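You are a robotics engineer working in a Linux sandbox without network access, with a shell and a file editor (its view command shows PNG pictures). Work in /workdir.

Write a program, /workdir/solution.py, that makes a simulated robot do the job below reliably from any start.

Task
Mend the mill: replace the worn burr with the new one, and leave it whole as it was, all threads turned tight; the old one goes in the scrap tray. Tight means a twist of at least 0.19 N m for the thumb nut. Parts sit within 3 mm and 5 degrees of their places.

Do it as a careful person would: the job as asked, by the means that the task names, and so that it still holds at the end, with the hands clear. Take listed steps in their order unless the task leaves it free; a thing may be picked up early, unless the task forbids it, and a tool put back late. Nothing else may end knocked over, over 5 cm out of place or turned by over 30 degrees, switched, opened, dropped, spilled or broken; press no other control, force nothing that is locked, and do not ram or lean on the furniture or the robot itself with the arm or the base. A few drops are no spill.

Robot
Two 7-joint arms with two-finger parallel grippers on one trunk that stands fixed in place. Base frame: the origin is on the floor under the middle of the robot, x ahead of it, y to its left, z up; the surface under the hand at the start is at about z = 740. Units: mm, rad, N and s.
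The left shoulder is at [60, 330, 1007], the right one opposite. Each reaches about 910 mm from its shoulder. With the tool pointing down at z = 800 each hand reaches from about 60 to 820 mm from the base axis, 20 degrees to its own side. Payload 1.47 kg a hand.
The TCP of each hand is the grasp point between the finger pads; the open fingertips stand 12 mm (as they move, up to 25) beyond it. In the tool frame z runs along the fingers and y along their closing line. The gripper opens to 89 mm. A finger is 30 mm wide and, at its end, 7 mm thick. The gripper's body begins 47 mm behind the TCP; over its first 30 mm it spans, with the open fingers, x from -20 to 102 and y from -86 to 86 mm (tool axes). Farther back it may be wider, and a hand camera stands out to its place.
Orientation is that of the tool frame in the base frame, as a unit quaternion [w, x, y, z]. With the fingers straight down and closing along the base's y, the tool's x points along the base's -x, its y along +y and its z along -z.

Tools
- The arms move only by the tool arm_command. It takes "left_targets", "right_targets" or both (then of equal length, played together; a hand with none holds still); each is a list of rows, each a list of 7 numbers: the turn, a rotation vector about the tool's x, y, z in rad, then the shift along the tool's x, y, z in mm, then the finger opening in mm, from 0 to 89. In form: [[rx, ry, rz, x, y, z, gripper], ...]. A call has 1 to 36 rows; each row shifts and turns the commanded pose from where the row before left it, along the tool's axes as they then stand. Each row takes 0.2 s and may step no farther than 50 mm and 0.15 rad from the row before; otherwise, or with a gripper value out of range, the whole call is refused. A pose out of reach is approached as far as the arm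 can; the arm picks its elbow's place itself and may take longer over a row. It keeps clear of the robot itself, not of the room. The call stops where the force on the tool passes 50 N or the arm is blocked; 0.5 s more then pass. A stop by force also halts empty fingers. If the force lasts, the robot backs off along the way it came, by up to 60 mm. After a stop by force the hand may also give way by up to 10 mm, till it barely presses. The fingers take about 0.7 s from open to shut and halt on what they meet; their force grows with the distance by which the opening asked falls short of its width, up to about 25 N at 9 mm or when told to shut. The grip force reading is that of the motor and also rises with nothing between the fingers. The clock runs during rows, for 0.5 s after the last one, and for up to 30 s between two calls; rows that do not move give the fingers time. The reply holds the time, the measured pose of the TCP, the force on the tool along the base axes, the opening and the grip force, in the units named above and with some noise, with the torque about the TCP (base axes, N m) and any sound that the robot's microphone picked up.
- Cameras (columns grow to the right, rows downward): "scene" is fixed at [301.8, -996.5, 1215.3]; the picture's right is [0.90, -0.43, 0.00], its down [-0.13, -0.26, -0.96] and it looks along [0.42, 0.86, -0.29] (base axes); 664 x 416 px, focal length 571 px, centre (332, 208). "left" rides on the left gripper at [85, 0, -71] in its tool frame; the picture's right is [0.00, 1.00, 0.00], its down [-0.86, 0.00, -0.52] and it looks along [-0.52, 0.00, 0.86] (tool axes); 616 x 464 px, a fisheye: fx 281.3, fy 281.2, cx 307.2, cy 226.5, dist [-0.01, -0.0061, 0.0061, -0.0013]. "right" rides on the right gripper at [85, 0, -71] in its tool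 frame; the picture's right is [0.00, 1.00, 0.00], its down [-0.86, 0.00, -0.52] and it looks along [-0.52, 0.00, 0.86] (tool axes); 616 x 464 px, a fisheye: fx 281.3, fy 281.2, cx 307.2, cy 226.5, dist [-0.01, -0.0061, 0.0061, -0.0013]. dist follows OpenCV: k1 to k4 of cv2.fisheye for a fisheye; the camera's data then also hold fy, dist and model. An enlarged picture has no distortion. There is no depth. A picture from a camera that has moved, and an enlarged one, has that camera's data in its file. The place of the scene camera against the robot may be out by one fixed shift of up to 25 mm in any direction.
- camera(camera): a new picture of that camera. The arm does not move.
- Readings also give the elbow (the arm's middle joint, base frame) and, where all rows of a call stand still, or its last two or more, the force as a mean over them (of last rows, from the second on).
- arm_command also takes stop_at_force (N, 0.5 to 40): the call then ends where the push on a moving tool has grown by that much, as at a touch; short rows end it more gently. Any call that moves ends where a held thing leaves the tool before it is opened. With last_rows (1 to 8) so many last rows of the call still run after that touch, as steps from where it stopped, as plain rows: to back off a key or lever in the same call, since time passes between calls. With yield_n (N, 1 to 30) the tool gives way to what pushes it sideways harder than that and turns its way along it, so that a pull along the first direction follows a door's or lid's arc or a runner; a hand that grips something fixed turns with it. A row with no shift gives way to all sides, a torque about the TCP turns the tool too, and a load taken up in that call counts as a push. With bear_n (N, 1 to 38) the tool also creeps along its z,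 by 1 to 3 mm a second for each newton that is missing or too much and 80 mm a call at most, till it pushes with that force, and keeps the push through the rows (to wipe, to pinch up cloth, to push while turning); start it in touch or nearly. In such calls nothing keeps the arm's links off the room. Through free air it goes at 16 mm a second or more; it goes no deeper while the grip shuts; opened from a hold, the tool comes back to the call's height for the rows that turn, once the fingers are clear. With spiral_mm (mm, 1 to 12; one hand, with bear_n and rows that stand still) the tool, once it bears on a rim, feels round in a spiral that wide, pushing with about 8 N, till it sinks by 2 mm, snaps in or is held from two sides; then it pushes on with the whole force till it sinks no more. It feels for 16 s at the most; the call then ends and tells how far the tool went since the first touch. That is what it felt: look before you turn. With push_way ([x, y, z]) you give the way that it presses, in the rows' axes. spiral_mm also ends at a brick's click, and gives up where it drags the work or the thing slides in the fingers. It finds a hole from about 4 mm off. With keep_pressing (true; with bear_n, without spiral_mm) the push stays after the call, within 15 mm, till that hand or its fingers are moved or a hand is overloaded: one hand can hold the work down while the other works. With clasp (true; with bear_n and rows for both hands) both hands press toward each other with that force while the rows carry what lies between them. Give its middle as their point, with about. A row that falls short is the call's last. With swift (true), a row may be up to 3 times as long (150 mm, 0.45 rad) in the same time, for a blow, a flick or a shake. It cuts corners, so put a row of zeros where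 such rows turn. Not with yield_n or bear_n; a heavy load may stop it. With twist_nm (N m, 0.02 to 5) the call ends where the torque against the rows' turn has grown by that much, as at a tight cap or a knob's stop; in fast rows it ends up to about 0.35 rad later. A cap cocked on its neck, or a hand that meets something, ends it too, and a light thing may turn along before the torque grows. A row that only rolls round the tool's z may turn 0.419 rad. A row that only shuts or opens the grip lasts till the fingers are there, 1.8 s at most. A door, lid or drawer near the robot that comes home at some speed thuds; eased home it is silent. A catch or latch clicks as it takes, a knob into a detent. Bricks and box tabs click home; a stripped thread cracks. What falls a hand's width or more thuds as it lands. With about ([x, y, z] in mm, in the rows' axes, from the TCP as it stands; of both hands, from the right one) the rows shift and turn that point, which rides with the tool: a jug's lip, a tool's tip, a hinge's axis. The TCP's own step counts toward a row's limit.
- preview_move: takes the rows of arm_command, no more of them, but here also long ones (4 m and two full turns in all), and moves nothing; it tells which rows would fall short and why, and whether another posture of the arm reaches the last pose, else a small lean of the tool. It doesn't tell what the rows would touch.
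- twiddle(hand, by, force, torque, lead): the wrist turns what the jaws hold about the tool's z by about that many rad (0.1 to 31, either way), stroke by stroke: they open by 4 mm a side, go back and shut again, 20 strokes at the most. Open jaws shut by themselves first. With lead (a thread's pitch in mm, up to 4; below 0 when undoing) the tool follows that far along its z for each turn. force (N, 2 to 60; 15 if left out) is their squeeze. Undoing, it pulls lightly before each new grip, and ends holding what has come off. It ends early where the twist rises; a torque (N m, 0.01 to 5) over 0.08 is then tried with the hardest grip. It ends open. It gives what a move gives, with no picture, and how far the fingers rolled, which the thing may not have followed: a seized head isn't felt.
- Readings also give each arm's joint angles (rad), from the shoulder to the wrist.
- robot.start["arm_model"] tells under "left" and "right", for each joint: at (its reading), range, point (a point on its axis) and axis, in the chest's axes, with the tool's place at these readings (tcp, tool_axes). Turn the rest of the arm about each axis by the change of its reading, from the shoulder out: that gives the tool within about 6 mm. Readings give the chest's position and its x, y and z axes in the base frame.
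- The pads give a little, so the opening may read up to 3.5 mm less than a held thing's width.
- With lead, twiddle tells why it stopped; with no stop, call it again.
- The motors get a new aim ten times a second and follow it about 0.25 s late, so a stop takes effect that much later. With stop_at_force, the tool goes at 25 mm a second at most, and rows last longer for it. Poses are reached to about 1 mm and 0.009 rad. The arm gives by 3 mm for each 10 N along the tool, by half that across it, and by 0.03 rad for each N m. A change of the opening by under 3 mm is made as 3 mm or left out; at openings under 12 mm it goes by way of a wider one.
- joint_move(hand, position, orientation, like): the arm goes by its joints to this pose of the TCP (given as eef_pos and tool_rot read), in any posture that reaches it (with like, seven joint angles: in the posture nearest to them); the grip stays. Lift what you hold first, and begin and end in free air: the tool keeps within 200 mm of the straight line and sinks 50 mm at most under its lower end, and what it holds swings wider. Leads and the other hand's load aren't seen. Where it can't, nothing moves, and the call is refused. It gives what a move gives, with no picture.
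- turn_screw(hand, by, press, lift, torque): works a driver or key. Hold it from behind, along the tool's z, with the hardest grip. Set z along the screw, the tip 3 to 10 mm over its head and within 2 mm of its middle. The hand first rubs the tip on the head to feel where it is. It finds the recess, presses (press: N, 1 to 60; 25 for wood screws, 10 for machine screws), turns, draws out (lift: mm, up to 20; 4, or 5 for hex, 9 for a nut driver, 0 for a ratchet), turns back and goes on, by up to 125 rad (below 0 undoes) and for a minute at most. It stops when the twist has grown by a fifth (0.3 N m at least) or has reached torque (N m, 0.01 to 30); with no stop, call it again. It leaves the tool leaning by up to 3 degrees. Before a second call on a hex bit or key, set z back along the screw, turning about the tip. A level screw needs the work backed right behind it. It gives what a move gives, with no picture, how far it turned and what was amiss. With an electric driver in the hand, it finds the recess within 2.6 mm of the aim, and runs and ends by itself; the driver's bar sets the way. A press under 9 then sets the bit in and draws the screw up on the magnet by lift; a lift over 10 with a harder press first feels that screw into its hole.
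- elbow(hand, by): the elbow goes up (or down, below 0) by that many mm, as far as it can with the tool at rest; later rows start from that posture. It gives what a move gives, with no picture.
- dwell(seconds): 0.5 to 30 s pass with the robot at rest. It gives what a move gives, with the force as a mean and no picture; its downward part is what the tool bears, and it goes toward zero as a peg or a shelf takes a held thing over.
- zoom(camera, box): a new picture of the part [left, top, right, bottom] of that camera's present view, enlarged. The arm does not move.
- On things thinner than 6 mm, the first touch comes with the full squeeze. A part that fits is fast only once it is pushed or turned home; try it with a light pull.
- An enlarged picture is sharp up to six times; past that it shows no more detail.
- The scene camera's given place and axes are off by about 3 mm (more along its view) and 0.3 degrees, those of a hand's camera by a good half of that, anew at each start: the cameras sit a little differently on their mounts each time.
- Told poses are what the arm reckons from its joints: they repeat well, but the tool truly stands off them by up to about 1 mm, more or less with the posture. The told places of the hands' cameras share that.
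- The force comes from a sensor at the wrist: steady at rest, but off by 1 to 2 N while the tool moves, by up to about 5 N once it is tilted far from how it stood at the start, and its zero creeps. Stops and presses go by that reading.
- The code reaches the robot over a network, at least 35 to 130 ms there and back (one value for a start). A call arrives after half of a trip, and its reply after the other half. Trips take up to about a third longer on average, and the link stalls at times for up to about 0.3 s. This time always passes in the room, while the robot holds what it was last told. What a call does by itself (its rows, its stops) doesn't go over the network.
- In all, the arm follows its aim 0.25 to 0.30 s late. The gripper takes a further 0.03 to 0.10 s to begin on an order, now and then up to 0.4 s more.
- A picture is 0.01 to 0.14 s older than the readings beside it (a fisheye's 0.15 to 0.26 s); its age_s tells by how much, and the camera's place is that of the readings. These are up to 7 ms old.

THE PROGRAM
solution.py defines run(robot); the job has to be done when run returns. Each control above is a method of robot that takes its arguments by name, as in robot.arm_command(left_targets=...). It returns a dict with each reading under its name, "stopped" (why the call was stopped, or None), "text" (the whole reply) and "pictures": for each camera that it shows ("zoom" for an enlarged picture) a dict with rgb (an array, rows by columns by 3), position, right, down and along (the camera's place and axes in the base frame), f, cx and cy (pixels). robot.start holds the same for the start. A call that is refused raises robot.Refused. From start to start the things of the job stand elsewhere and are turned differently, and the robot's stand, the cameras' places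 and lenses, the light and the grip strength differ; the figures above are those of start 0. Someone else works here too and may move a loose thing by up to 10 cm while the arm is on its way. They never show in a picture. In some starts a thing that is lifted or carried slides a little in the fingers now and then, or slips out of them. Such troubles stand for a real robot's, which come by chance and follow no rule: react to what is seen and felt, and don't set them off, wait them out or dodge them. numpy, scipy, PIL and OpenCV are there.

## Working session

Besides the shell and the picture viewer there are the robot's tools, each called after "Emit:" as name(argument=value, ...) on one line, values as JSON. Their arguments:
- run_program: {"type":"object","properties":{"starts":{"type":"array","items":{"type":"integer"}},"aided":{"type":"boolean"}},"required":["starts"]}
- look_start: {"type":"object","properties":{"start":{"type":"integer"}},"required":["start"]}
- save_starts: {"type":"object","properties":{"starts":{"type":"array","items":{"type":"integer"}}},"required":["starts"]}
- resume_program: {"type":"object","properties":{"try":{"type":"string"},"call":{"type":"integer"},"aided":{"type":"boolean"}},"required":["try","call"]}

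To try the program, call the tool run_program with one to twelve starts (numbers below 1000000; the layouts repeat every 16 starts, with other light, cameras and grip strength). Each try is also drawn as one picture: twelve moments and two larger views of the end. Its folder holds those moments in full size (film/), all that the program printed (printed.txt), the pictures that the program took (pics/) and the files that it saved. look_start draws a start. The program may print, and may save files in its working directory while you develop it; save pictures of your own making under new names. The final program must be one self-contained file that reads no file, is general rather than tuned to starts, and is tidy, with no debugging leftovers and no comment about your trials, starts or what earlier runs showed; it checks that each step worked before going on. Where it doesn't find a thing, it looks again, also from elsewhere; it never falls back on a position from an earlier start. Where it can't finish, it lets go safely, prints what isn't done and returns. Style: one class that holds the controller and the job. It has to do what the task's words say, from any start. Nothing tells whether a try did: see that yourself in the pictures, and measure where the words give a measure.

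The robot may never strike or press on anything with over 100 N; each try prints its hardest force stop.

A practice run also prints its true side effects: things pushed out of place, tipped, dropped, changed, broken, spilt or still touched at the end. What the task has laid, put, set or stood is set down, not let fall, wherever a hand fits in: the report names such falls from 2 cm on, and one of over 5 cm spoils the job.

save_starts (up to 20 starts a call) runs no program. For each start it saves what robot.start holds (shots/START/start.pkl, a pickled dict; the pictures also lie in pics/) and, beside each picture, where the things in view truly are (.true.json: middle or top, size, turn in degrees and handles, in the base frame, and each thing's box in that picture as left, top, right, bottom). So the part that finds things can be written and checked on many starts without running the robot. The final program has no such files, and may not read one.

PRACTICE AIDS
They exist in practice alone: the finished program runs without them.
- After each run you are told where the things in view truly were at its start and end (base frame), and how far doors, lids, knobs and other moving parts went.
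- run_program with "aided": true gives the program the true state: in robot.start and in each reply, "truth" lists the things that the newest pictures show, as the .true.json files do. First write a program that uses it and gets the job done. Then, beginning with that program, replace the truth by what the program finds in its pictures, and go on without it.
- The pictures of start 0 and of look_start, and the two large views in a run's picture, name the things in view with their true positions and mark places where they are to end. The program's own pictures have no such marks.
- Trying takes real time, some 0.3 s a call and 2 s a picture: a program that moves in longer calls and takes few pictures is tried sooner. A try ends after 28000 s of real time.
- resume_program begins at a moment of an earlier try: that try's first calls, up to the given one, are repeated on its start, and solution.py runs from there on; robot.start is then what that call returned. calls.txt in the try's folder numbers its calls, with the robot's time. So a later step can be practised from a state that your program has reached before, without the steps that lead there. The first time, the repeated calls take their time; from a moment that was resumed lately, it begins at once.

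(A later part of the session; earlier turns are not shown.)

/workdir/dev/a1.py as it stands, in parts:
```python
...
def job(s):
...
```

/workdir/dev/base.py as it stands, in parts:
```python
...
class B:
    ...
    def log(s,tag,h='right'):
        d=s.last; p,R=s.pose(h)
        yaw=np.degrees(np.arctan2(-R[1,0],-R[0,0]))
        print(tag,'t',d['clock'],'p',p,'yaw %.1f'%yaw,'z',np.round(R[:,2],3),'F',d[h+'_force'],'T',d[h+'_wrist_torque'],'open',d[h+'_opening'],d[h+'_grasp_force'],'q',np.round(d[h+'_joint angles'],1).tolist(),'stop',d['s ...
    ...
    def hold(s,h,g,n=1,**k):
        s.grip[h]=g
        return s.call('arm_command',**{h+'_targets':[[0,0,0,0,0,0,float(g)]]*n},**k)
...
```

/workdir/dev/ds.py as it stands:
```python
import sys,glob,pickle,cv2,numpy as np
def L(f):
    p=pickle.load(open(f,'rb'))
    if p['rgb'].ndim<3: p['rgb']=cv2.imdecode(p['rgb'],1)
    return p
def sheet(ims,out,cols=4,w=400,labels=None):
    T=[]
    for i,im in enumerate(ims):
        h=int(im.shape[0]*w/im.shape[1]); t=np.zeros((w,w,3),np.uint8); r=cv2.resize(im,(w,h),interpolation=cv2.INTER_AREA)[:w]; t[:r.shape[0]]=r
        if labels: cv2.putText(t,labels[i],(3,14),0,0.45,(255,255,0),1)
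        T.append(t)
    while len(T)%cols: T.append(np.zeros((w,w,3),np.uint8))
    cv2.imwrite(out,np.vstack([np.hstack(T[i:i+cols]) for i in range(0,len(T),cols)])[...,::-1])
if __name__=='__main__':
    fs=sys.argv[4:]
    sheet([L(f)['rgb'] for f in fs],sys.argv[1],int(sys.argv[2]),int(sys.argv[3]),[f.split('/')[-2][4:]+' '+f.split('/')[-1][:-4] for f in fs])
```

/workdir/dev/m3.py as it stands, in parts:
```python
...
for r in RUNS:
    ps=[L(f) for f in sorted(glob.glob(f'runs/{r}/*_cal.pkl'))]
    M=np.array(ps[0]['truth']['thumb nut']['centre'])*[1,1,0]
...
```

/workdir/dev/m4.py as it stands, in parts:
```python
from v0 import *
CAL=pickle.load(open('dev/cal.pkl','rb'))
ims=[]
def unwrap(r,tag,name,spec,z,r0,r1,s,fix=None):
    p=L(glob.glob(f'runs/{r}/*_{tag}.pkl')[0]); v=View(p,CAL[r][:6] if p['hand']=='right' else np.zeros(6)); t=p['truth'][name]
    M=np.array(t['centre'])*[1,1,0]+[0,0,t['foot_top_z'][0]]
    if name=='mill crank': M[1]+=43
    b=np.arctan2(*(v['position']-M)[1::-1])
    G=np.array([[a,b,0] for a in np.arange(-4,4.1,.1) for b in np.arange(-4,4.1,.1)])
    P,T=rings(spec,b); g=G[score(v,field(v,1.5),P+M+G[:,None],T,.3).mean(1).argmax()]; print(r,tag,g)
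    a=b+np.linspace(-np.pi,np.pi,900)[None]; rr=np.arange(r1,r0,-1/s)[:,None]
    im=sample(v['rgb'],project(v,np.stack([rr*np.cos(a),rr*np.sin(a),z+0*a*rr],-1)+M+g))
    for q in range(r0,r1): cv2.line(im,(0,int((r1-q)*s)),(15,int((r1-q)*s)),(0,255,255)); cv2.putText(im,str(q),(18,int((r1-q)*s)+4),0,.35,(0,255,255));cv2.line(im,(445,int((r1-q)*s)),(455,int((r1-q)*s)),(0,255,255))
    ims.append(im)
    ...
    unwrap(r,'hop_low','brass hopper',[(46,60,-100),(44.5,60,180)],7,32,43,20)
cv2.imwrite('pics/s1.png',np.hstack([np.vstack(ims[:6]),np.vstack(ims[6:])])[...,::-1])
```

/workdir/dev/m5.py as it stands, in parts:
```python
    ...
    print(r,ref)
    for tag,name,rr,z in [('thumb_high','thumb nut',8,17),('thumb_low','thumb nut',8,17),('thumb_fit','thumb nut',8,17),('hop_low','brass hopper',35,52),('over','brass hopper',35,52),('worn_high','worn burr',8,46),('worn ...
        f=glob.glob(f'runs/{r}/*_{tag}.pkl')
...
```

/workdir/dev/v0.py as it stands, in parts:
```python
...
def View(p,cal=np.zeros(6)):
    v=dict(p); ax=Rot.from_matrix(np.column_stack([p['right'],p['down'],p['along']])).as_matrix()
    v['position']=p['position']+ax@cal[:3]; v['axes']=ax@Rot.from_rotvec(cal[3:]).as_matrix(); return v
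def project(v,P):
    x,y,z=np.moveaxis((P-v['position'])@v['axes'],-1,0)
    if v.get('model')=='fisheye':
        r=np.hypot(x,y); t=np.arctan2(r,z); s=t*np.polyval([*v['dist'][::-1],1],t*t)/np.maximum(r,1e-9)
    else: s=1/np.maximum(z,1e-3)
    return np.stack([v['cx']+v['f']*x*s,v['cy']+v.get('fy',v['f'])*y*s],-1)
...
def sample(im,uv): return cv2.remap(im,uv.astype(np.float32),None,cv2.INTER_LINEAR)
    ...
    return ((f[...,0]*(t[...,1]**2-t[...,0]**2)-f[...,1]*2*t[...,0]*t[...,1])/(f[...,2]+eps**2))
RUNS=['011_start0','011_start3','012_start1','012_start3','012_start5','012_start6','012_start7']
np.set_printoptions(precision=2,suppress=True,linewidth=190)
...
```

```bash
cd /workdir; cat > dev/m6.py <<'E'
from v0 import *
CAL=pickle.load(open('dev/cal.pkl','rb'))
# crank arm: rectify on the vertical plane through the arm and on horizontal planes
ims=[]
r='012_start1'; ps=[L(f) for f in sorted(glob.glob(f'runs/{r}/*_cal.pkl'))]; x=CAL[r]; M=np.array([630,-110,883.])+[*x[6:8],0]
def rectv(v,o,a,b,x0,x1,y0,y1,s=8):
    X,Y=np.meshgrid(np.arange(x0,x1,1/s),np.arange(y1,y0,-1/s)); im=sample(v['rgb'],project(v,o+X[...,None]*np.array(a)+Y[...,None]*np.array(b)))
    for q in range(x0,x1,10): cv2.line(im,((q-x0)*s,0),((q-x0)*s,12),(0,255,255)); cv2.putText(im,str(q),((q-x0)*s,24),0,.4,(0,255,255))
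    for q in range(y0,y1,5): cv2.line(im,(0,(y1-q)*s),(im.shape[1],(y1-q)*s),(0,255,255) if q%10==0 else (0,120,120)); cv2.putText(im,str(q),(0,(y1-q)*s),0,.4,(0,255,255))
    return im
for k in(1,2,3,4): ims.append(rectv(View(ps[k],x[:6]),M+[0,0,11],[0,-1,0],[1,0,0],-20,110,-15,15))
ims.append(rectv(View(ps[1],x[:6]),M,[0,-1,0],[0,0,1],-20,110,-10,45))
cv2.imwrite('pics/s1.png',np.vstack(ims)[...,::-1])
E
python dev/m6.py
```

```text
(no output)
```

View /workdir/pics/s1.png

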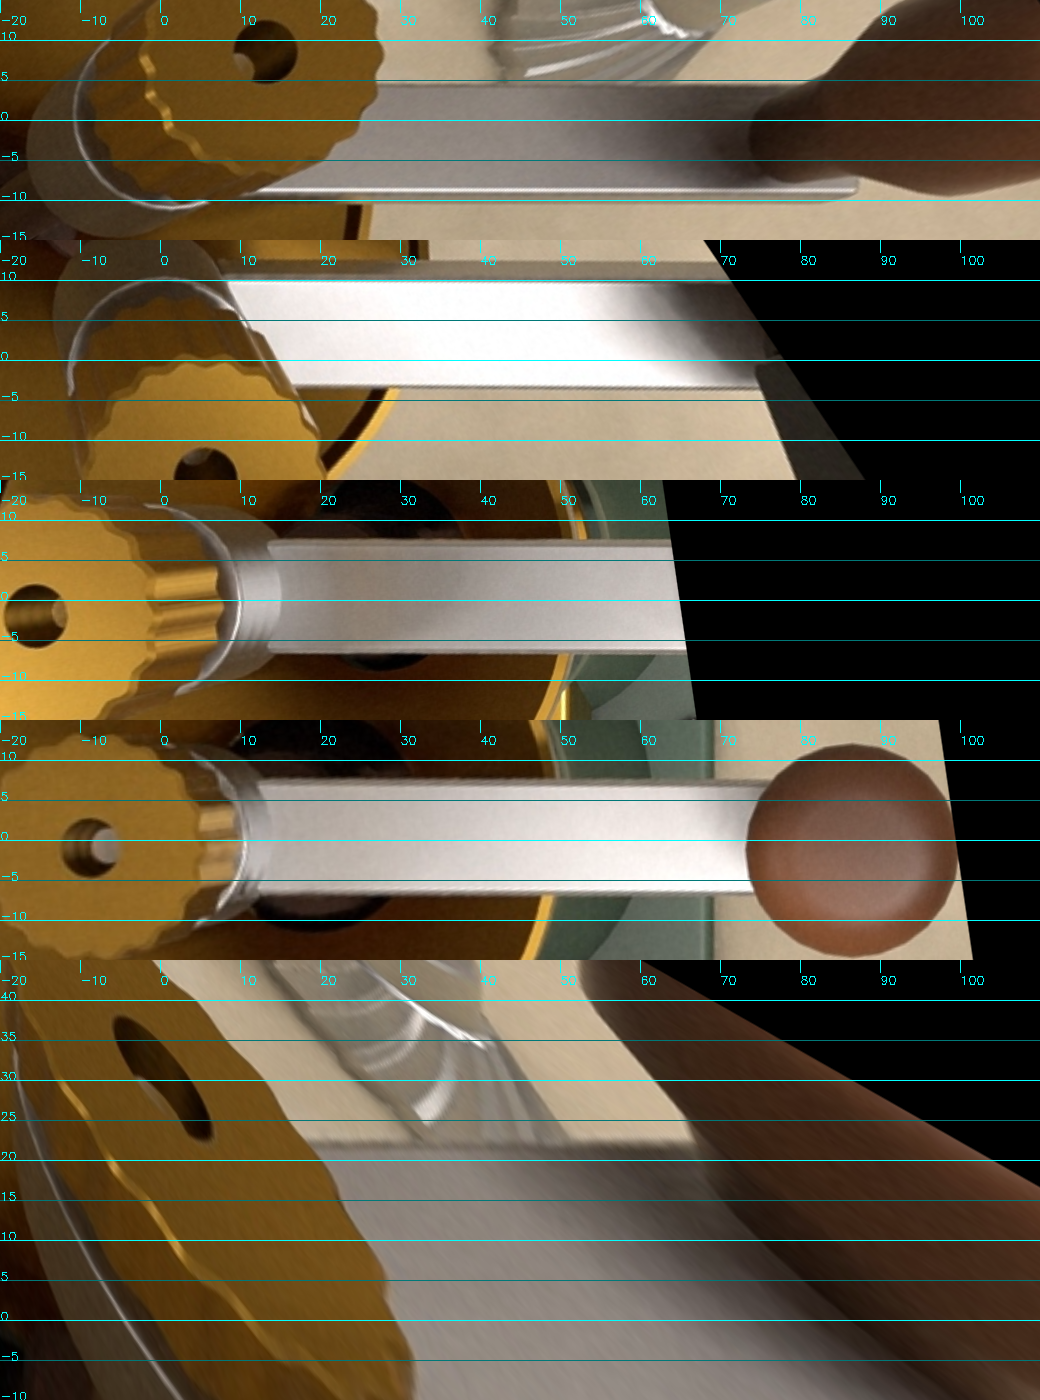

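```bash
cd /workdir; mkdir -p src; cat > src/head.py <<'E'
"""Mends a hand mill: takes it apart, swaps the worn burr for the new one and builds it up again.

Poses are 4 x 4 matrices in the base frame (mm, rad). A part's pose lies at the middle of its foot, with z
along its bore. Parts are found, on the table and in the fingers, by fitting their edges to the hand cameras'
pictures. A LookupError means that a part is not where it should be, and the step is tried again;
a RuntimeError ends the job.
"""
from types import SimpleNamespace

import cv2
import numpy as np
from scipy.optimize import least_squares
from scipy.spatial.transform import Rotation

TABLE = 740.0
SIDE = {'left': 1, 'right': -1}

# Colours as log(R/G) and log(G/B) against the table's, each with its tolerance.
BRASS = (0.24, 0.88, 0.22, 0.40)
BROWN = (0.31, 0.12, 0.16, 0.22)
STEEL = (-0.04, -0.07, 0.16, 0.25)

# rings: radius, height, and the half angle (degrees) of the arc that shows on the camera's side (below 0: far side).
# lines: straight edges. patch: points that show the colour. pinch: where the pads meet the part, depth: how far
# beyond the TCP that is, roll: the hand's lean. width: the opening in a hold. seat: the foot's height on the mill.
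BURR = dict(rings=[(5.35, 46, 180), (10.15, 46, 180), (11, 45, 90), (23.6, 1.5, 85)], lines=[],
            patch=[(8, 0, 46), (-8, 0, 46), (0, 8, 46), (0, -8, 46), (0, 0, 12)],
            radius=24, height=46, pinch=(0, 0, 39), depth=21, roll=0, gap=52, width=(17, 26), seat=65)
PARTS = {
    'thumb nut': SimpleNamespace(
        rings=[(3.35, 17, 180), (12.25, 17, 180), (12.6, 5.6, 70)], lines=[], colour=BRASS,
        patch=[(8, 0, 17), (-8, 0, 17), (0, 8, 17), (0, -8, 17)],
        radius=13, height=17, pinch=(0, 0, 11), depth=16, roll=0, gap=48, width=(21, 28), seat=157),
    'crank': SimpleNamespace(
        rings=[(4.9, 14, 180), (11.8, 14, 180), (12, 0.3, 60)], colour=BROWN,
        lines=[((20, 7.1, 5.5), (72, 7.1, 5.5)), ((20, -7.1, 5.5), (72, -7.1, 5.5))],
        patch=[(86, 0, 14), (86, 0, 20), (86, 0, 26)],
        radius=12, height=38, pinch=(0, 0, 8), depth=18.5, roll=0, gap=48, width=(20, 27), seat=143),
    'hopper': SimpleNamespace(
        rings=[(46, 60, 180), (44.5, 60, 180), (44.5, 57, -70), (36.6, 7, 45)], lines=[], colour=BRASS,
        patch=[(34, 0, 60), (-34, 0, 60), (0, 34, 60), (0, -34, 60)],
        radius=46, height=60, pinch=(0, 43, 58), depth=3, roll=np.radians(38), gap=26, width=(4, 13), seat=69),
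    'worn burr': SimpleNamespace(colour=BROWN, **BURR),
    'new burr': SimpleNamespace(colour=STEEL, **BURR),
}


def frame(position=(0, 0, 0), turn=(0, 0, 0)):
    pose = np.eye(4)
    pose[:3, :3] = Rotation.from_rotvec(turn).as_matrix()
    pose[:3, 3] = position
    return pose


def standing(xy, z, yaw=0.0):
    return frame((xy[0], xy[1], z), (0, 0, yaw))


def carried(pose, points):
    return np.asarray(points, float) @ pose[:3, :3].T + pose[:3, 3]


def turn_of(pose):
    return Rotation.from_matrix(pose[:3, :3]).as_rotvec()


def yaw_of(pose):
    return np.arctan2(pose[1, 0], pose[0, 0])


def wrapped(angle):
    return (angle + np.pi) % (2 * np.pi) - np.pi


DOWN = frame(turn=(0, np.pi, 0))
inverse = np.linalg.inv
norm = np.linalg.norm


def camera_frame(picture):
    axes = Rotation.from_matrix(np.column_stack([picture['right'], picture['down'], picture['along']]))
    return frame(picture['position'], axes.as_rotvec())


def project(view, points):
    """The pixels at which a view shows these points."""
    x, y, z = np.moveaxis((points - view['pose'][:3, 3]) @ view['pose'][:3, :3], -1, 0)
    if view.get('model') == 'fisheye':
        radius = np.hypot(x, y)
        angle = np.arctan2(radius, z)
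        scale = angle * np.polyval([*view['dist'][::-1], 1], angle ** 2) / np.maximum(radius, 1e-9)
    else:
        scale = 1 / np.maximum(z, 1e-3)
    return np.stack([view['cx'] + view['f'] * x * scale, view['cy'] + view.get('fy', view['f']) * y * scale], -1)


def sample(image, pixels):
    return cv2.remap(image, pixels.astype(np.float32), None, cv2.INTER_LINEAR)


def tints(rgb):
    level = np.log(cv2.GaussianBlur(rgb, (0, 0), 1.2).astype(np.float32) + 6)
    return level[..., :2] - level[..., 1:]


def likeness(view, colour):
    """For each pixel, from 0 to 1, how well it has this colour."""
    off = (tints(view['rgb']) - view['table'] - colour[:2]) / colour[2:]
    return np.exp(-(off ** 2).sum(-1) ** 2).astype(np.float32)


def edge_field(view, blur):
    """The colour gradient as a doubled-angle vector with its strength, so that light and dark sides count alike."""
    image = cv2.GaussianBlur(np.log(view['rgb'].astype(np.float32) + 25), (0, 0), blur)
    gx, gy = cv2.Sobel(image, -1, 1, 0) * blur / 8, cv2.Sobel(image, -1, 0, 1) * blur / 8
    return np.dstack([(gx * gx - gy * gy).sum(2), (2 * gx * gy).sum(2), (gx * gx + gy * gy).sum(2)])


def across(field, normals):
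    """The part of sampled edge strength that lies across these normals."""
    nx, ny = normals[..., 0], normals[..., 1]
    return field[..., 0] * (nx * nx - ny * ny) + field[..., 1] * 2 * nx * ny


def outline(part, pose, view):
    """Points on those edges of a part that the view can show, each with a close neighbour: shape (2, n, 3)."""
    eye = carried(inverse(pose), view['pose'][:3, 3])
    pieces = []
    for radius, height, half in part.rings:
        count = int(np.clip(np.sqrt(radius) * abs(half) / 18, 10, 48))
        angle = np.arctan2(eye[1], eye[0]) + np.pi * (half < 0) + np.radians(half) * np.linspace(-1, 1, count + 1)
        angle = (angle[1:] + angle[:-1]) / 2 + [[0], [0.01]]
        pieces.append(np.stack([radius * np.cos(angle), radius * np.sin(angle), np.full_like(angle, height)], -1))
    for start, end in np.array(part.lines, float):
        pieces.append(start + (np.linspace(0, 1, 16) + [[0], [0.002]])[..., None] * (end - start))
    return np.concatenate(pieces, 1)


def shifted(points, pose, pivot, moves):
    """A part's points in the base frame for each small move (shift, then turn about the pivot) from its pose."""
    turns = Rotation.from_rotvec(moves[:, 3:]).as_matrix().transpose(0, 2, 1)
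    return carried(pose, (points[..., None, :, :] - pivot) @ turns + pivot + moves[:, None, :3])


def traced(view, pairs):
    """Pixels and picture normals of pairs of neighbouring edge points."""
    pixels, beside = project(view, pairs)
    normals = (beside - pixels)[..., ::-1] * [1, -1]
    return pixels, normals / (norm(normals, axis=-1, keepdims=True) + 1e-12)


def nearest_edges(field, pixels, normals, reach):
    """The strongest edge within reach of each pixel along its normal, and a weight for how clear it is."""
    steps = np.linspace(-reach, reach, 21)
    found = sample(field, pixels[:, None] + steps[:, None] * normals[:, None])
    strength = np.sqrt(np.maximum(0, across(found, normals[:, None])))
    before, here, after = strength[:, :-2], strength[:, 1:-1], strength[:, 2:]
    peaks = here * (here > before) * (here >= after)
    best = np.arange(len(pixels)), (peaks * np.exp(-(steps[1:-1] / reach) ** 2)).argmax(1)
    bend = np.minimum(before[best] - 2 * here[best] + after[best], -1e-9)
    offset = steps[1:-1][best[1]] + reach / 10 * np.clip((before[best] - after[best]) / (2 * bend), -0.5, 0.5)
    return pixels + offset[:, None] * normals, peaks[best] ** 2 / (found[:, 1:-1, 2][best] + 0.02 ** 2)


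def fit_part(view, part, pose, span):
    """Searches round a pose, by the span of three shifts and three turns in its own axes, for the best fit of a part.

    Gives that pose, the share of the part's edges that the view shows there, and how well its colour agrees.
    """
    span, pivot = np.array(span, float), np.array(part.pinch, float)
    pairs, patch, colour = outline(part, pose, view), np.array(part.patch, float), likeness(view, part.colour)
    pixels_per_mm = view['f'] / norm(carried(pose, pivot) - view['pose'][:3, 3])
    grain = np.array([1, 1, 1, 0.025, 0.025, 0.025]) * (span > 0)

    def rate(field, moves, every=1):
        pixels, normals = traced(view, shifted(pairs[:, ::every], pose, pivot, moves))
        found = sample(field, pixels)
        edges = (across(found, normals) / (found[..., 2] + 0.025 ** 2)).mean(1)
        return edges, sample(colour, project(view, shifted(patch, pose, pivot, moves))).mean(1)

    random = np.random.default_rng(0)
    moves = random.uniform(-1, 1, (int(4000 + span[0] * span[1] * 1.5), 6)) * span
    moves[0] = 0
    for blur in (1.4, 1.2, 0.9, 0.7, 0.5, 0.35, 0.25, 0.25):
        field = edge_field(view, max(0.9, blur * pixels_per_mm))
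        rates = np.hstack([rate(field, some, 2) for some in np.array_split(moves, len(moves) // 4000 + 1)])
        best = moves[np.argsort(-rates[0] - 0.5 * rates[1])[:60 if blur > 0.8 else 25]]
        one, two, three = best[random.integers(len(best), size=(3, 1500))]
        moves = one + (two - three) * random.choice([0, 0.6], (1500, 1))
        moves += random.normal(size=moves.shape) * grain * blur * 0.6
        moves = np.where(random.random(moves.shape) < 0.08, random.uniform(-1, 1, moves.shape) * span, moves)
        moves = np.clip(np.vstack([best, moves]), -span, span)

    move, field = best[0], edge_field(view, max(0.9, 0.15 * pixels_per_mm))
    probes = np.vstack([np.zeros(6), np.eye(6) * 1e-3])
    for reach in (0.8, 0.6, 0.5, 0.5):
        pixels, normals = traced(view, shifted(pairs, pose, pivot, move + probes))
        found, weight = nearest_edges(field, pixels[0], normals[0], max(2.0, reach * pixels_per_mm))
        miss = ((pixels - found) * normals[0]).sum(-1)
        weight = weight / np.sqrt(1 + miss[0] ** 2)
        slopes = (miss[1:] - miss[0]).T * 1e3 * span * weight[:, None]
        move = move - span * np.linalg.solve(slopes.T @ slopes + 4 * np.eye(6), slopes.T @ (miss[0] * weight))
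    edges, tint = rate(edge_field(view, max(0.9, 0.3 * pixels_per_mm)), move[None])
    return pose @ frame(pivot + move[:3], move[3:]) @ frame(-pivot), edges[0], tint[0]


def grip_on(part, tilt=0.0):
    """The tool's pose in a part's frame; the tilt leans the fingers toward the camera's side."""
    return frame(part.pinch) @ DOWN @ frame(turn=(part.roll, tilt, 0)) @ frame((0, 0, -part.depth))
E
cat > dev/t1.py <<'E'
import sys,time; sys.path[:0]=['/workdir/dev','/workdir/src']
from ds import *
from head import *
np.set_printoptions(precision=2,suppress=True,linewidth=190)
RUNS=['011_start0','011_start3','012_start1','012_start3','012_start5','012_start6','012_start7']
CAL=pickle.load(open('/workdir/dev/cal.pkl','rb')); CAL['012_start5']=np.array([0,0,0,0,0,0,.25,2.4])
TN={'thumb nut':'thumb nut','crank':'mill crank','hopper':'brass hopper','worn burr':'worn burr','new burr':'new burr'}
def table(r,h):
    p=L(glob.glob(f'/workdir/runs/{r}/*_{"over" if h=="right" else "overL"}.pkl')[0]); p['pose']=camera_frame(p)
    G=np.array([[[x,y,740] for x in range(350,750,10)] for y in range(-400,450,10)],float); uv=project(p,G); ok=(uv>0).all(-1)&(uv<[615,300]).all(-1)
    return np.median(sample(tints(p['rgb']),uv)[ok],0)
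def V(r,tag,k=0):
    f=sorted(glob.glob(f'/workdir/runs/{r}/*_{tag}.pkl'))
    if not f: return None
    p=L(f[k]); c=CAL[r] if p['hand']=='right' else np.zeros(8)
    p['pose']=camera_frame(p)@frame(c[:3],c[3:6]); p['table']=table(r,p['hand']); p['shift']=c[6:8]
    T=np.eye(4); T[:3,3],T[:3,:3]=p['tool']; p['T']=T; return p
def true(p,n):
    t=p['truth'][TN[n]]; c=np.array(t['centre'][:2])+p['shift']; a=np.radians(t['yaw'])
    if n=='crank': c-=43*np.array([np.cos(a),np.sin(a)])
    return standing(c,t['foot_top_z'][0],a),t
def draw(v,part,pose):
    im=v['rgb'].copy()
    for q in project(v,carried(pose,outline(part,pose,v)[0])): cv2.circle(im,tuple(int(round(x*8)) for x in q),10,(0,255,0),-1,16,3)
    return im
if __name__=='__main__':
  ims=[]
  for tag,n in [('nut_in','thumb nut'),('thumb_fit','thumb nut'),('worn_in','worn burr'),('new_fit','new burr'),('mill_fit','crank'),('hop_in','hopper'),('brass_fit','hopper')]:
    for r in RUNS:
        v=V(r,tag)
        if v is None: continue
        part=PARTS[n]; p0=v['T']@inverse(grip_on(part)); t0=time.time()
        span=[8,8,8,.2,.2,0] if n=='hopper' else [9,2,9,.02,.35,.2*(n=='crank')]
        pose,e,c=fit_part(v,part,p0,span); d=inverse(p0)@pose; T,t=true(v,n)
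        print(tag,r,'rel',d[:3,3],np.degrees(turn_of(d)),'vs truth',(pose-T)[:3,3],'tilt',t['tilt'],'e %.2f c %.2f  %.1fs'%(e,c,time.time()-t0))
        if r in('011_start0','012_start1','012_start7'): ims.append(draw(v,part,pose))
  sheet(ims,'/workdir/pics/s1.png',5,380)
E
python dev/t1.py
```

```text
nut_in 011_start0 rel [0.19 0.42 2.04] [-0.65  1.72  0.  ] vs truth [-1.43 -0.01  1.24] tilt 0 e 0.67 c 1.00  0.5s
nut_in 011_start3 rel [-0.23  0.37 -0.63] [-0.15  1.07  0.  ] vs truth [-0.22 -0.52  0.07] tilt 0 e 0.72 c 1.00  0.5s
nut_in 012_start1 rel [-0.7   0.39 -1.26] [ 0.04  0.58 -0.  ] vs truth [-0.37 -0.01 -0.45] tilt 0 e 0.73 c 0.97  0.5s
nut_in 012_start3 rel [-1.92  0.01  0.63] [-0.55  1.24 -0.  ] vs truth [0.27 1.19 0.52] tilt 0 e 0.72 c 0.97  0.5s
nut_in 012_start5 rel [ 2.17  0.   -3.16] [-0.25  0.88  0.  ] vs truth [-1.   -2.14 -3.56] tilt 0 e 0.66 c 0.98  0.5s
nut_in 012_start6 rel [ 2.04  0.22 -3.57] [ 1.05 -0.02 -0.  ] vs truth [-0.06 -0.75 -0.77] tilt 0 e 0.74 c 0.99  0.5s
nut_in 012_start7 rel [-1.8   0.31  0.21] [ 0.48  1.56 -0.  ] vs truth [-0.3   0.49  0.91] tilt 0 e 0.79 c 0.98  0.5s
thumb_fit 011_start0 rel [ 2.02  0.71 -0.62] [0.72 0.3  0.  ] vs truth [ 0.14  0.14 -0.02] tilt 0 e 0.71 c 1.00  0.4s
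thumb_fit 012_start1 rel [-0.98  0.07  0.24] [-0.4   0.93  0.  ] vs truth [-0.78  0.27  0.55] tilt 0 e 0.64 c 0.97  0.4s
thumb_fit 012_start3 rel [ 0.19 -0.1   0.13] [-0.94 -0.21  0.  ] vs truth [-0.17 -0.78 -0.77] tilt 0 e 0.72 c 0.98  0.4s
thumb_fit 012_start7 rel [-0.83 -0.07 -0.5 ] [-0.12  0.56  0.  ] vs truth [-0.82 -0.46 -0.71] tilt 0 e 0.72 c 0.97  0.4s
worn_in 011_start0 rel [1.01 0.23 0.93] [-0.29  0.93 -0.  ] vs truth [-0.5  -0.95  0.53] tilt 0 e 0.77 c 0.93  0.5s
worn_in 011_start3 rel [-0.86  0.51 -2.05] [-0.26  4.49  0.  ] vs truth [-0.67 -0.26 -1.85] tilt 0 e 0.65 c 0.88  0.5s
worn_in 012_start1 rel [-0.28  0.77 -0.14] [0.4  1.08 0.  ] vs truth [-0.17  0.6   0.56] tilt 1 e 0.82 c 0.83  0.5s
worn_in 012_start3 rel [-1.    0.04 -0.1 ] [-0.1   0.86  0.  ] vs truth [0.16 0.64 0.29] tilt 0 e 0.80 c 0.76  0.5s
worn_in 012_start5 rel [-1.62 -0.69 -3.05] [-0.4   0.97  0.  ] vs truth [-1.72 -1.44 -2.56] tilt 0 e 0.78 c 0.74  0.5s
worn_in 012_start6 rel [-12.64   0.68  -8.21] [ 1.48  7.47 -0.  ] vs truth [-2.61 12.32 26.14] tilt 0 e 0.28 c 0.16  0.5s
worn_in 012_start7 rel [-2.03  0.28  0.52] [ 0.16  1.27 -0.  ] vs truth [-0.07  0.72  0.51] tilt 0 e 0.79 c 0.79  0.5s
new_fit 011_start0 rel [0.9  0.27 0.5 ] [-0.16  0.51  0.  ] vs truth [-0.5  -0.81 -0.1 ] tilt 0 e 0.74 c 1.00  0.5s
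new_fit 012_start1 rel [0.37 0.21 0.06] [-0.32  0.37 -0.  ] vs truth [-0.23  0.04  0.06] tilt 0 e 0.74 c 0.99  0.5s
new_fit 012_start3 rel [-0.84 -0.07  0.06] [-0.45  0.42 -0.  ] vs truth [-0.33  0.05  0.56] tilt 0 e 0.73 c 0.99  0.6s
new_fit 012_start7 rel [-1.79 -0.11  0.25] [-0.12  0.72  0.  ] vs truth [-0.15  0.57  0.25] tilt 0 e 0.76 c 0.98  0.5s
mill_fit 011_start0 rel [-0.2   1.55 -0.77] [1.26 0.07 1.18] vs truth [-0.23 -1.29  0.03] tilt 0 e 0.80 c 0.97  0.5s
mill_fit 012_start1 rel [ 0.98  0.63 -0.71] [1.04 0.51 0.66] vs truth [ 0.23  0.32 -0.02] tilt 0 e 0.78 c 0.92  0.5s
mill_fit 012_start3 rel [0.08 0.47 0.13] [1.07 0.34 0.64] vs truth [ 1.07 -0.88 -0.27] tilt 0 e 0.76 c 0.95  0.5s
mill_fit 012_start7 rel [-0.87  0.18 -0.12] [ 0.72  0.49 -0.07] vs truth [ 0.24 -0.61 -0.21] tilt 0 e 0.83 c 0.95  0.5s
hop_in 011_start0 rel [ 1.6  -5.11 -3.73] [ 0.92 -0.55 -0.  ] vs truth [-4.25  5.6  -1.51] tilt 1 e 0.71 c 0.50  0.5s
hop_in 011_start3 rel [ 3.53 -5.13 -3.58] [ 0.17 -1.19  0.  ] vs truth [-3.89  4.32 -1.91] tilt 1 e 0.76 c 0.49  0.5s
hop_in 012_start1 rel [ 2.91 -5.1  -3.24] [ 0.   -1.26  0.  ] vs truth [-4.59  5.07 -2.13] tilt 0 e 0.79 c 0.50  0.5s
hop_in 012_start3 rel [ 3.39 -5.24 -3.78] [-0.04 -1.1   0.  ] vs truth [-4.25  4.12 -1.66] tilt 1 e 0.77 c 0.49  0.6s
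hop_in 012_start5 rel [ 3.68 -8.41 -5.88] [-0.8  -0.45 -0.  ] vs truth [-5.85  7.14 -3.37] tilt 1 e 0.77 c 0.49  0.5s
hop_in 012_start6 rel [ 0.81  1.48 -1.65] [ 0.32 -0.18  0.  ] vs truth [-0.75  0.15  0.58] tilt 1 e 0.81 c 0.50  0.5s
hop_in 012_start7 rel [ 2.21 -3.9  -4.4 ] [ 0.08 -1.88 -0.  ] vs truth [-1.44  0.49  1.2 ] tilt 2 e 0.84 c 0.48  0.5s
brass_fit 011_start0 rel [ 1.4  -4.03 -3.24] [ 0.37 -0.54  0.  ] vs truth [-3.75  4.76 -2.02] tilt 1 e 0.74 c 0.49  0.5s
brass_fit 012_start1 rel [ 3.52 -4.72 -3.  ] [ 0.32 -1.78  0.  ] vs truth [-4.95  4.17 -1.43] tilt 1 e 0.76 c 0.50  0.5s
brass_fit 012_start3 rel [ 3.43 -4.21 -2.56] [ 0.13 -1.23 -0.  ] vs truth [-3.66  3.71 -2.07] tilt 1 e 0.74 c 0.50  0.5s
brass_fit 012_start7 rel [-2.19 -1.77 -3.32] [ 0.87  1.75 -0.  ] vs truth [0.51 0.16 1.7 ] tilt 2 e 0.80 c 0.50  0.5s
```

View /workdir/pics/s1.png

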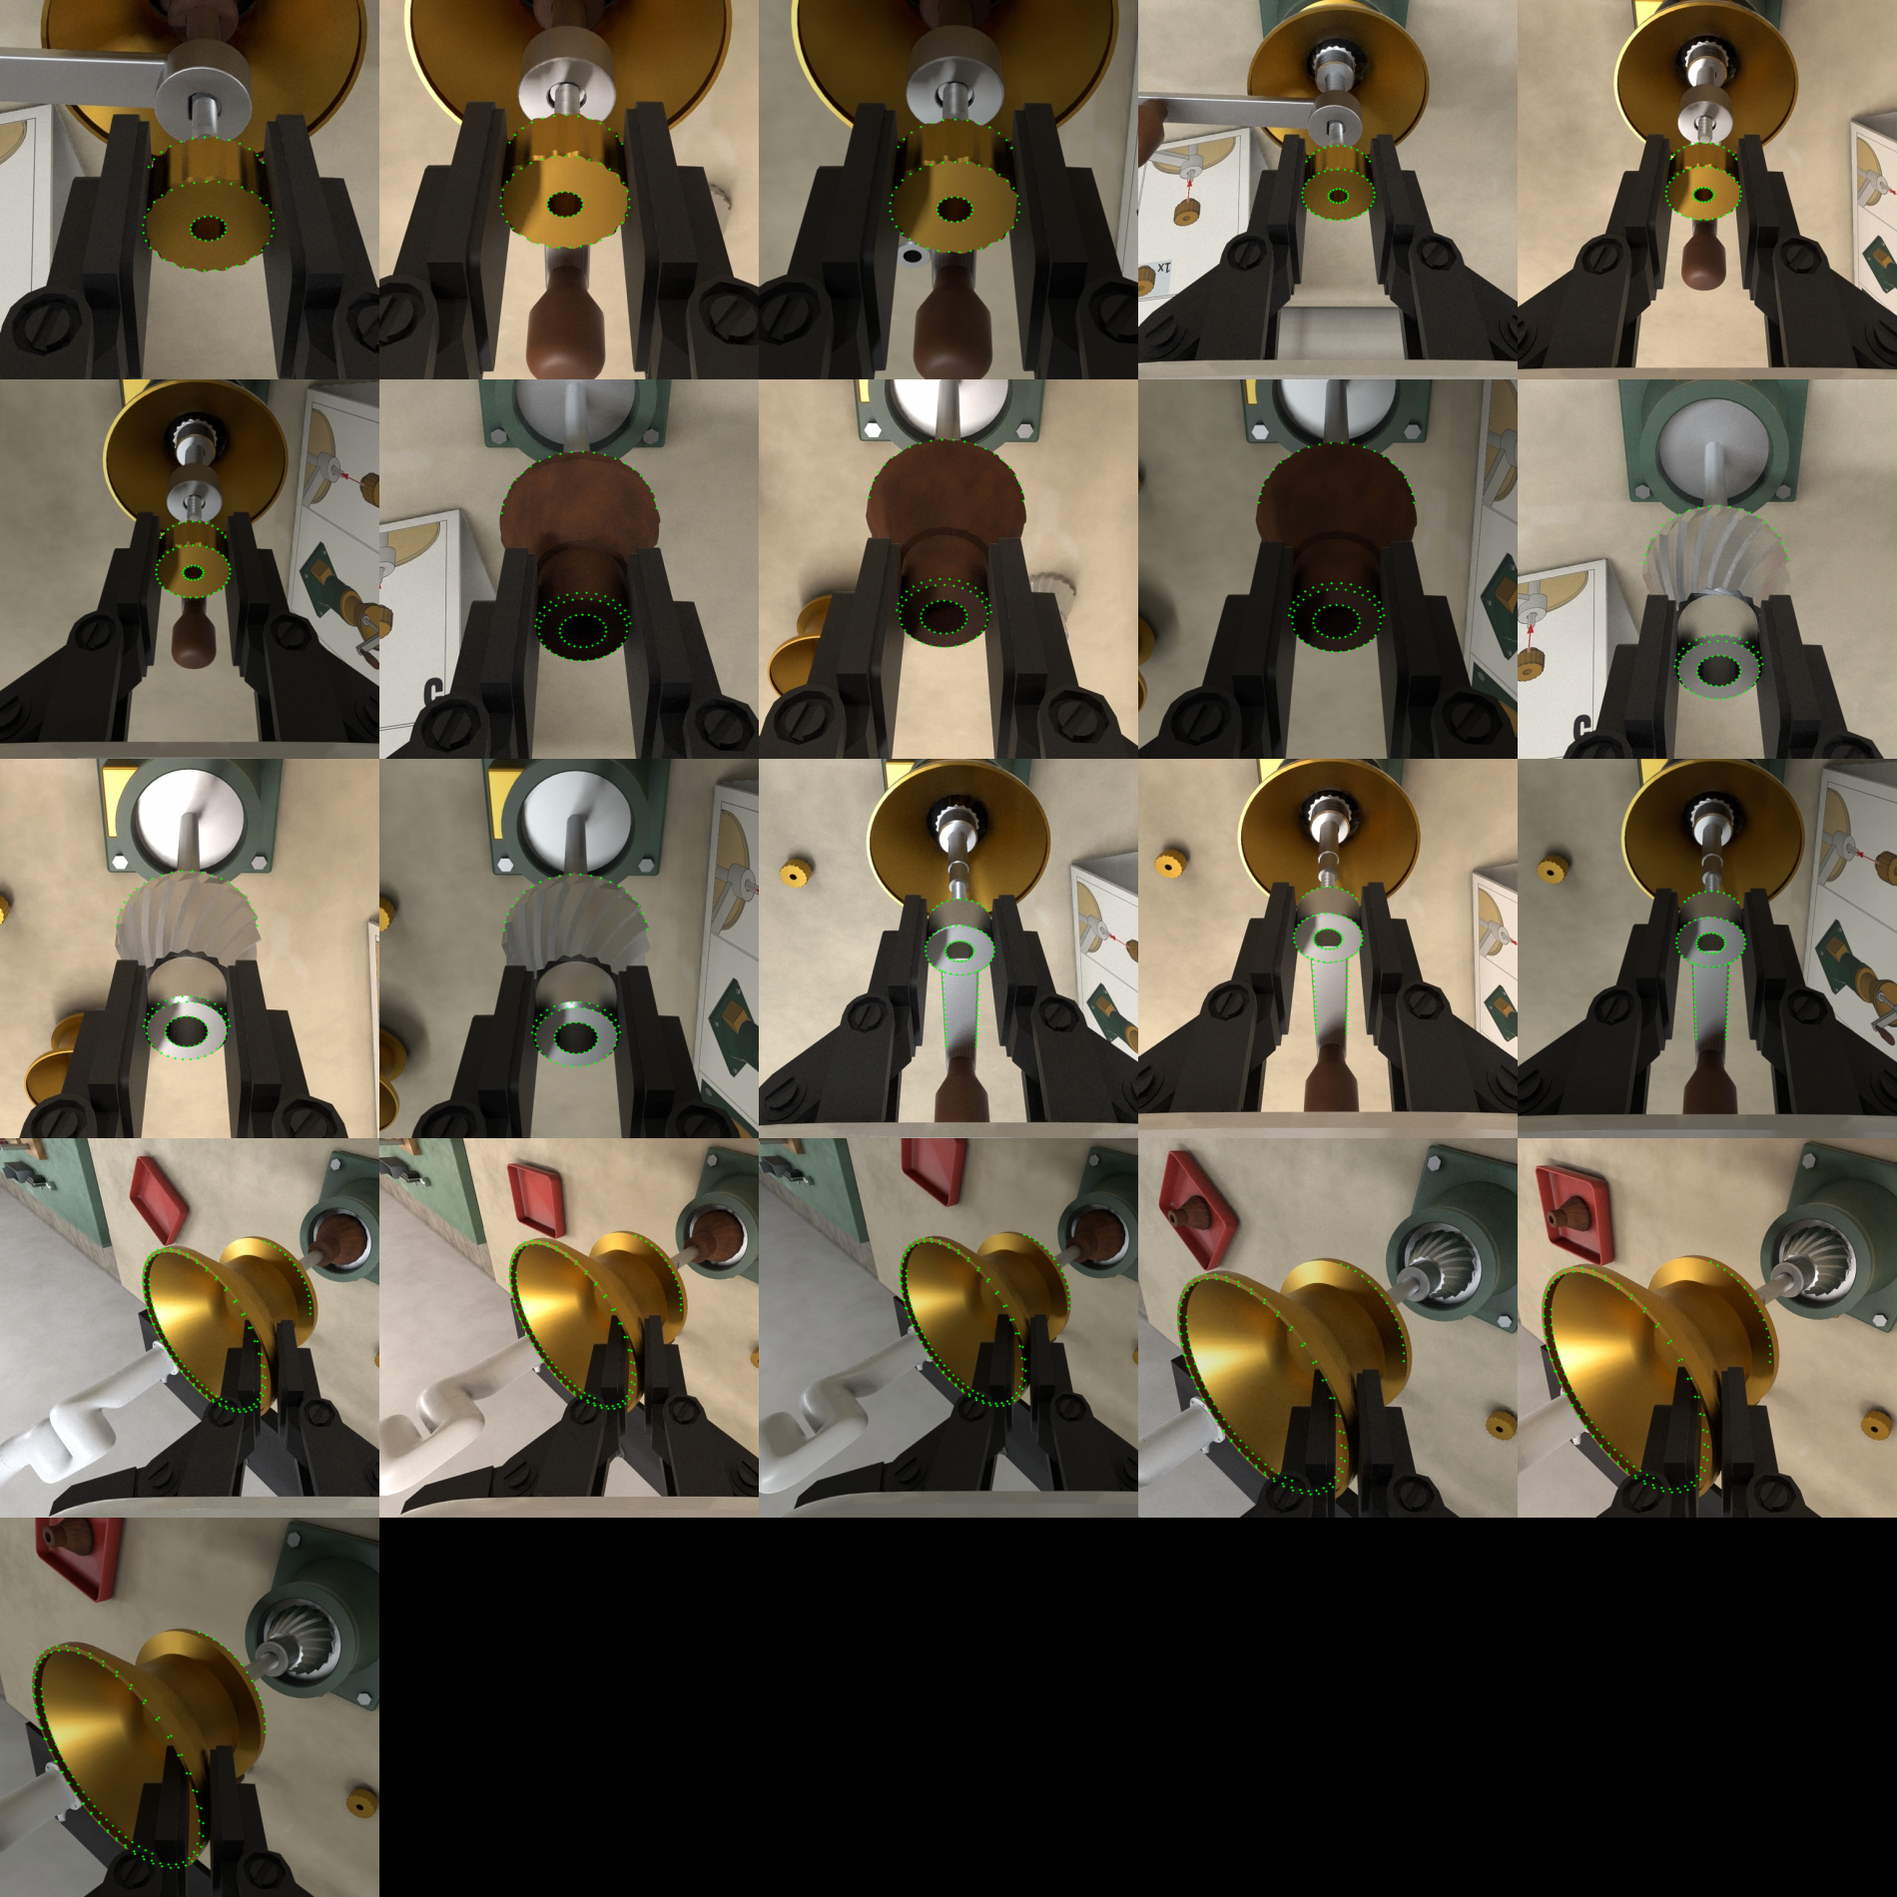

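```bash
cd /workdir; cat > dev/m7.py <<'E'
from t1 import *
ims=[]
for r in ['012_start1','012_start3']:
  for tag in ['hop_on','hop_low']:
    v=V(r,tag); T,t=true(v,'hopper'); part=PARTS['hopper']
    T,e,c=fit_part(v,part,T,[1,1,0,0,0,0]); print(r,tag,(T-true(v,'hopper')[0])[:3,3],e)
    eye=carried(inverse(T),v['pose'][:3,3]); b=np.arctan2(eye[1],eye[0]); row=[]
    for rr,z0,z1 in[(46,45,65),(37,0,20),(28,8,28)]:
        a=b+np.linspace(-1.9,1.9,600)[None]; z=np.arange(z1,z0,-1/16)[:,None]
        im=sample(v['rgb'],project(v,carried(T,np.stack([rr*np.cos(a)+0*z,rr*np.sin(a)+0*z,z+0*a],-1))))
        im=(255*(im/255)**.6).astype(np.uint8)
        for q in range(z0,z1): cv2.line(im,(295,(z1-q)*16),(305,(z1-q)*16),(0,255,255)); cv2.putText(im,str(q),(310,(z1-q)*16+4),0,.35,(0,255,255))
        row.append(im)
    ims.append(np.hstack(row))
cv2.imwrite('pics/s1.png',np.vstack(ims)[...,::-1])
E
python dev/m7.py
```

```text
012_start1 hop_on [ 0.05 -0.39  0.  ] 0.7520872857202353
012_start1 hop_low [0.14 0.24 0.  ] 0.8366326770219507
012_start3 hop_on [-0.39 -0.18  0.  ] 0.8009177901483866
012_start3 hop_low [-0.23 -0.14  0.  ] 0.8485061119349462
```

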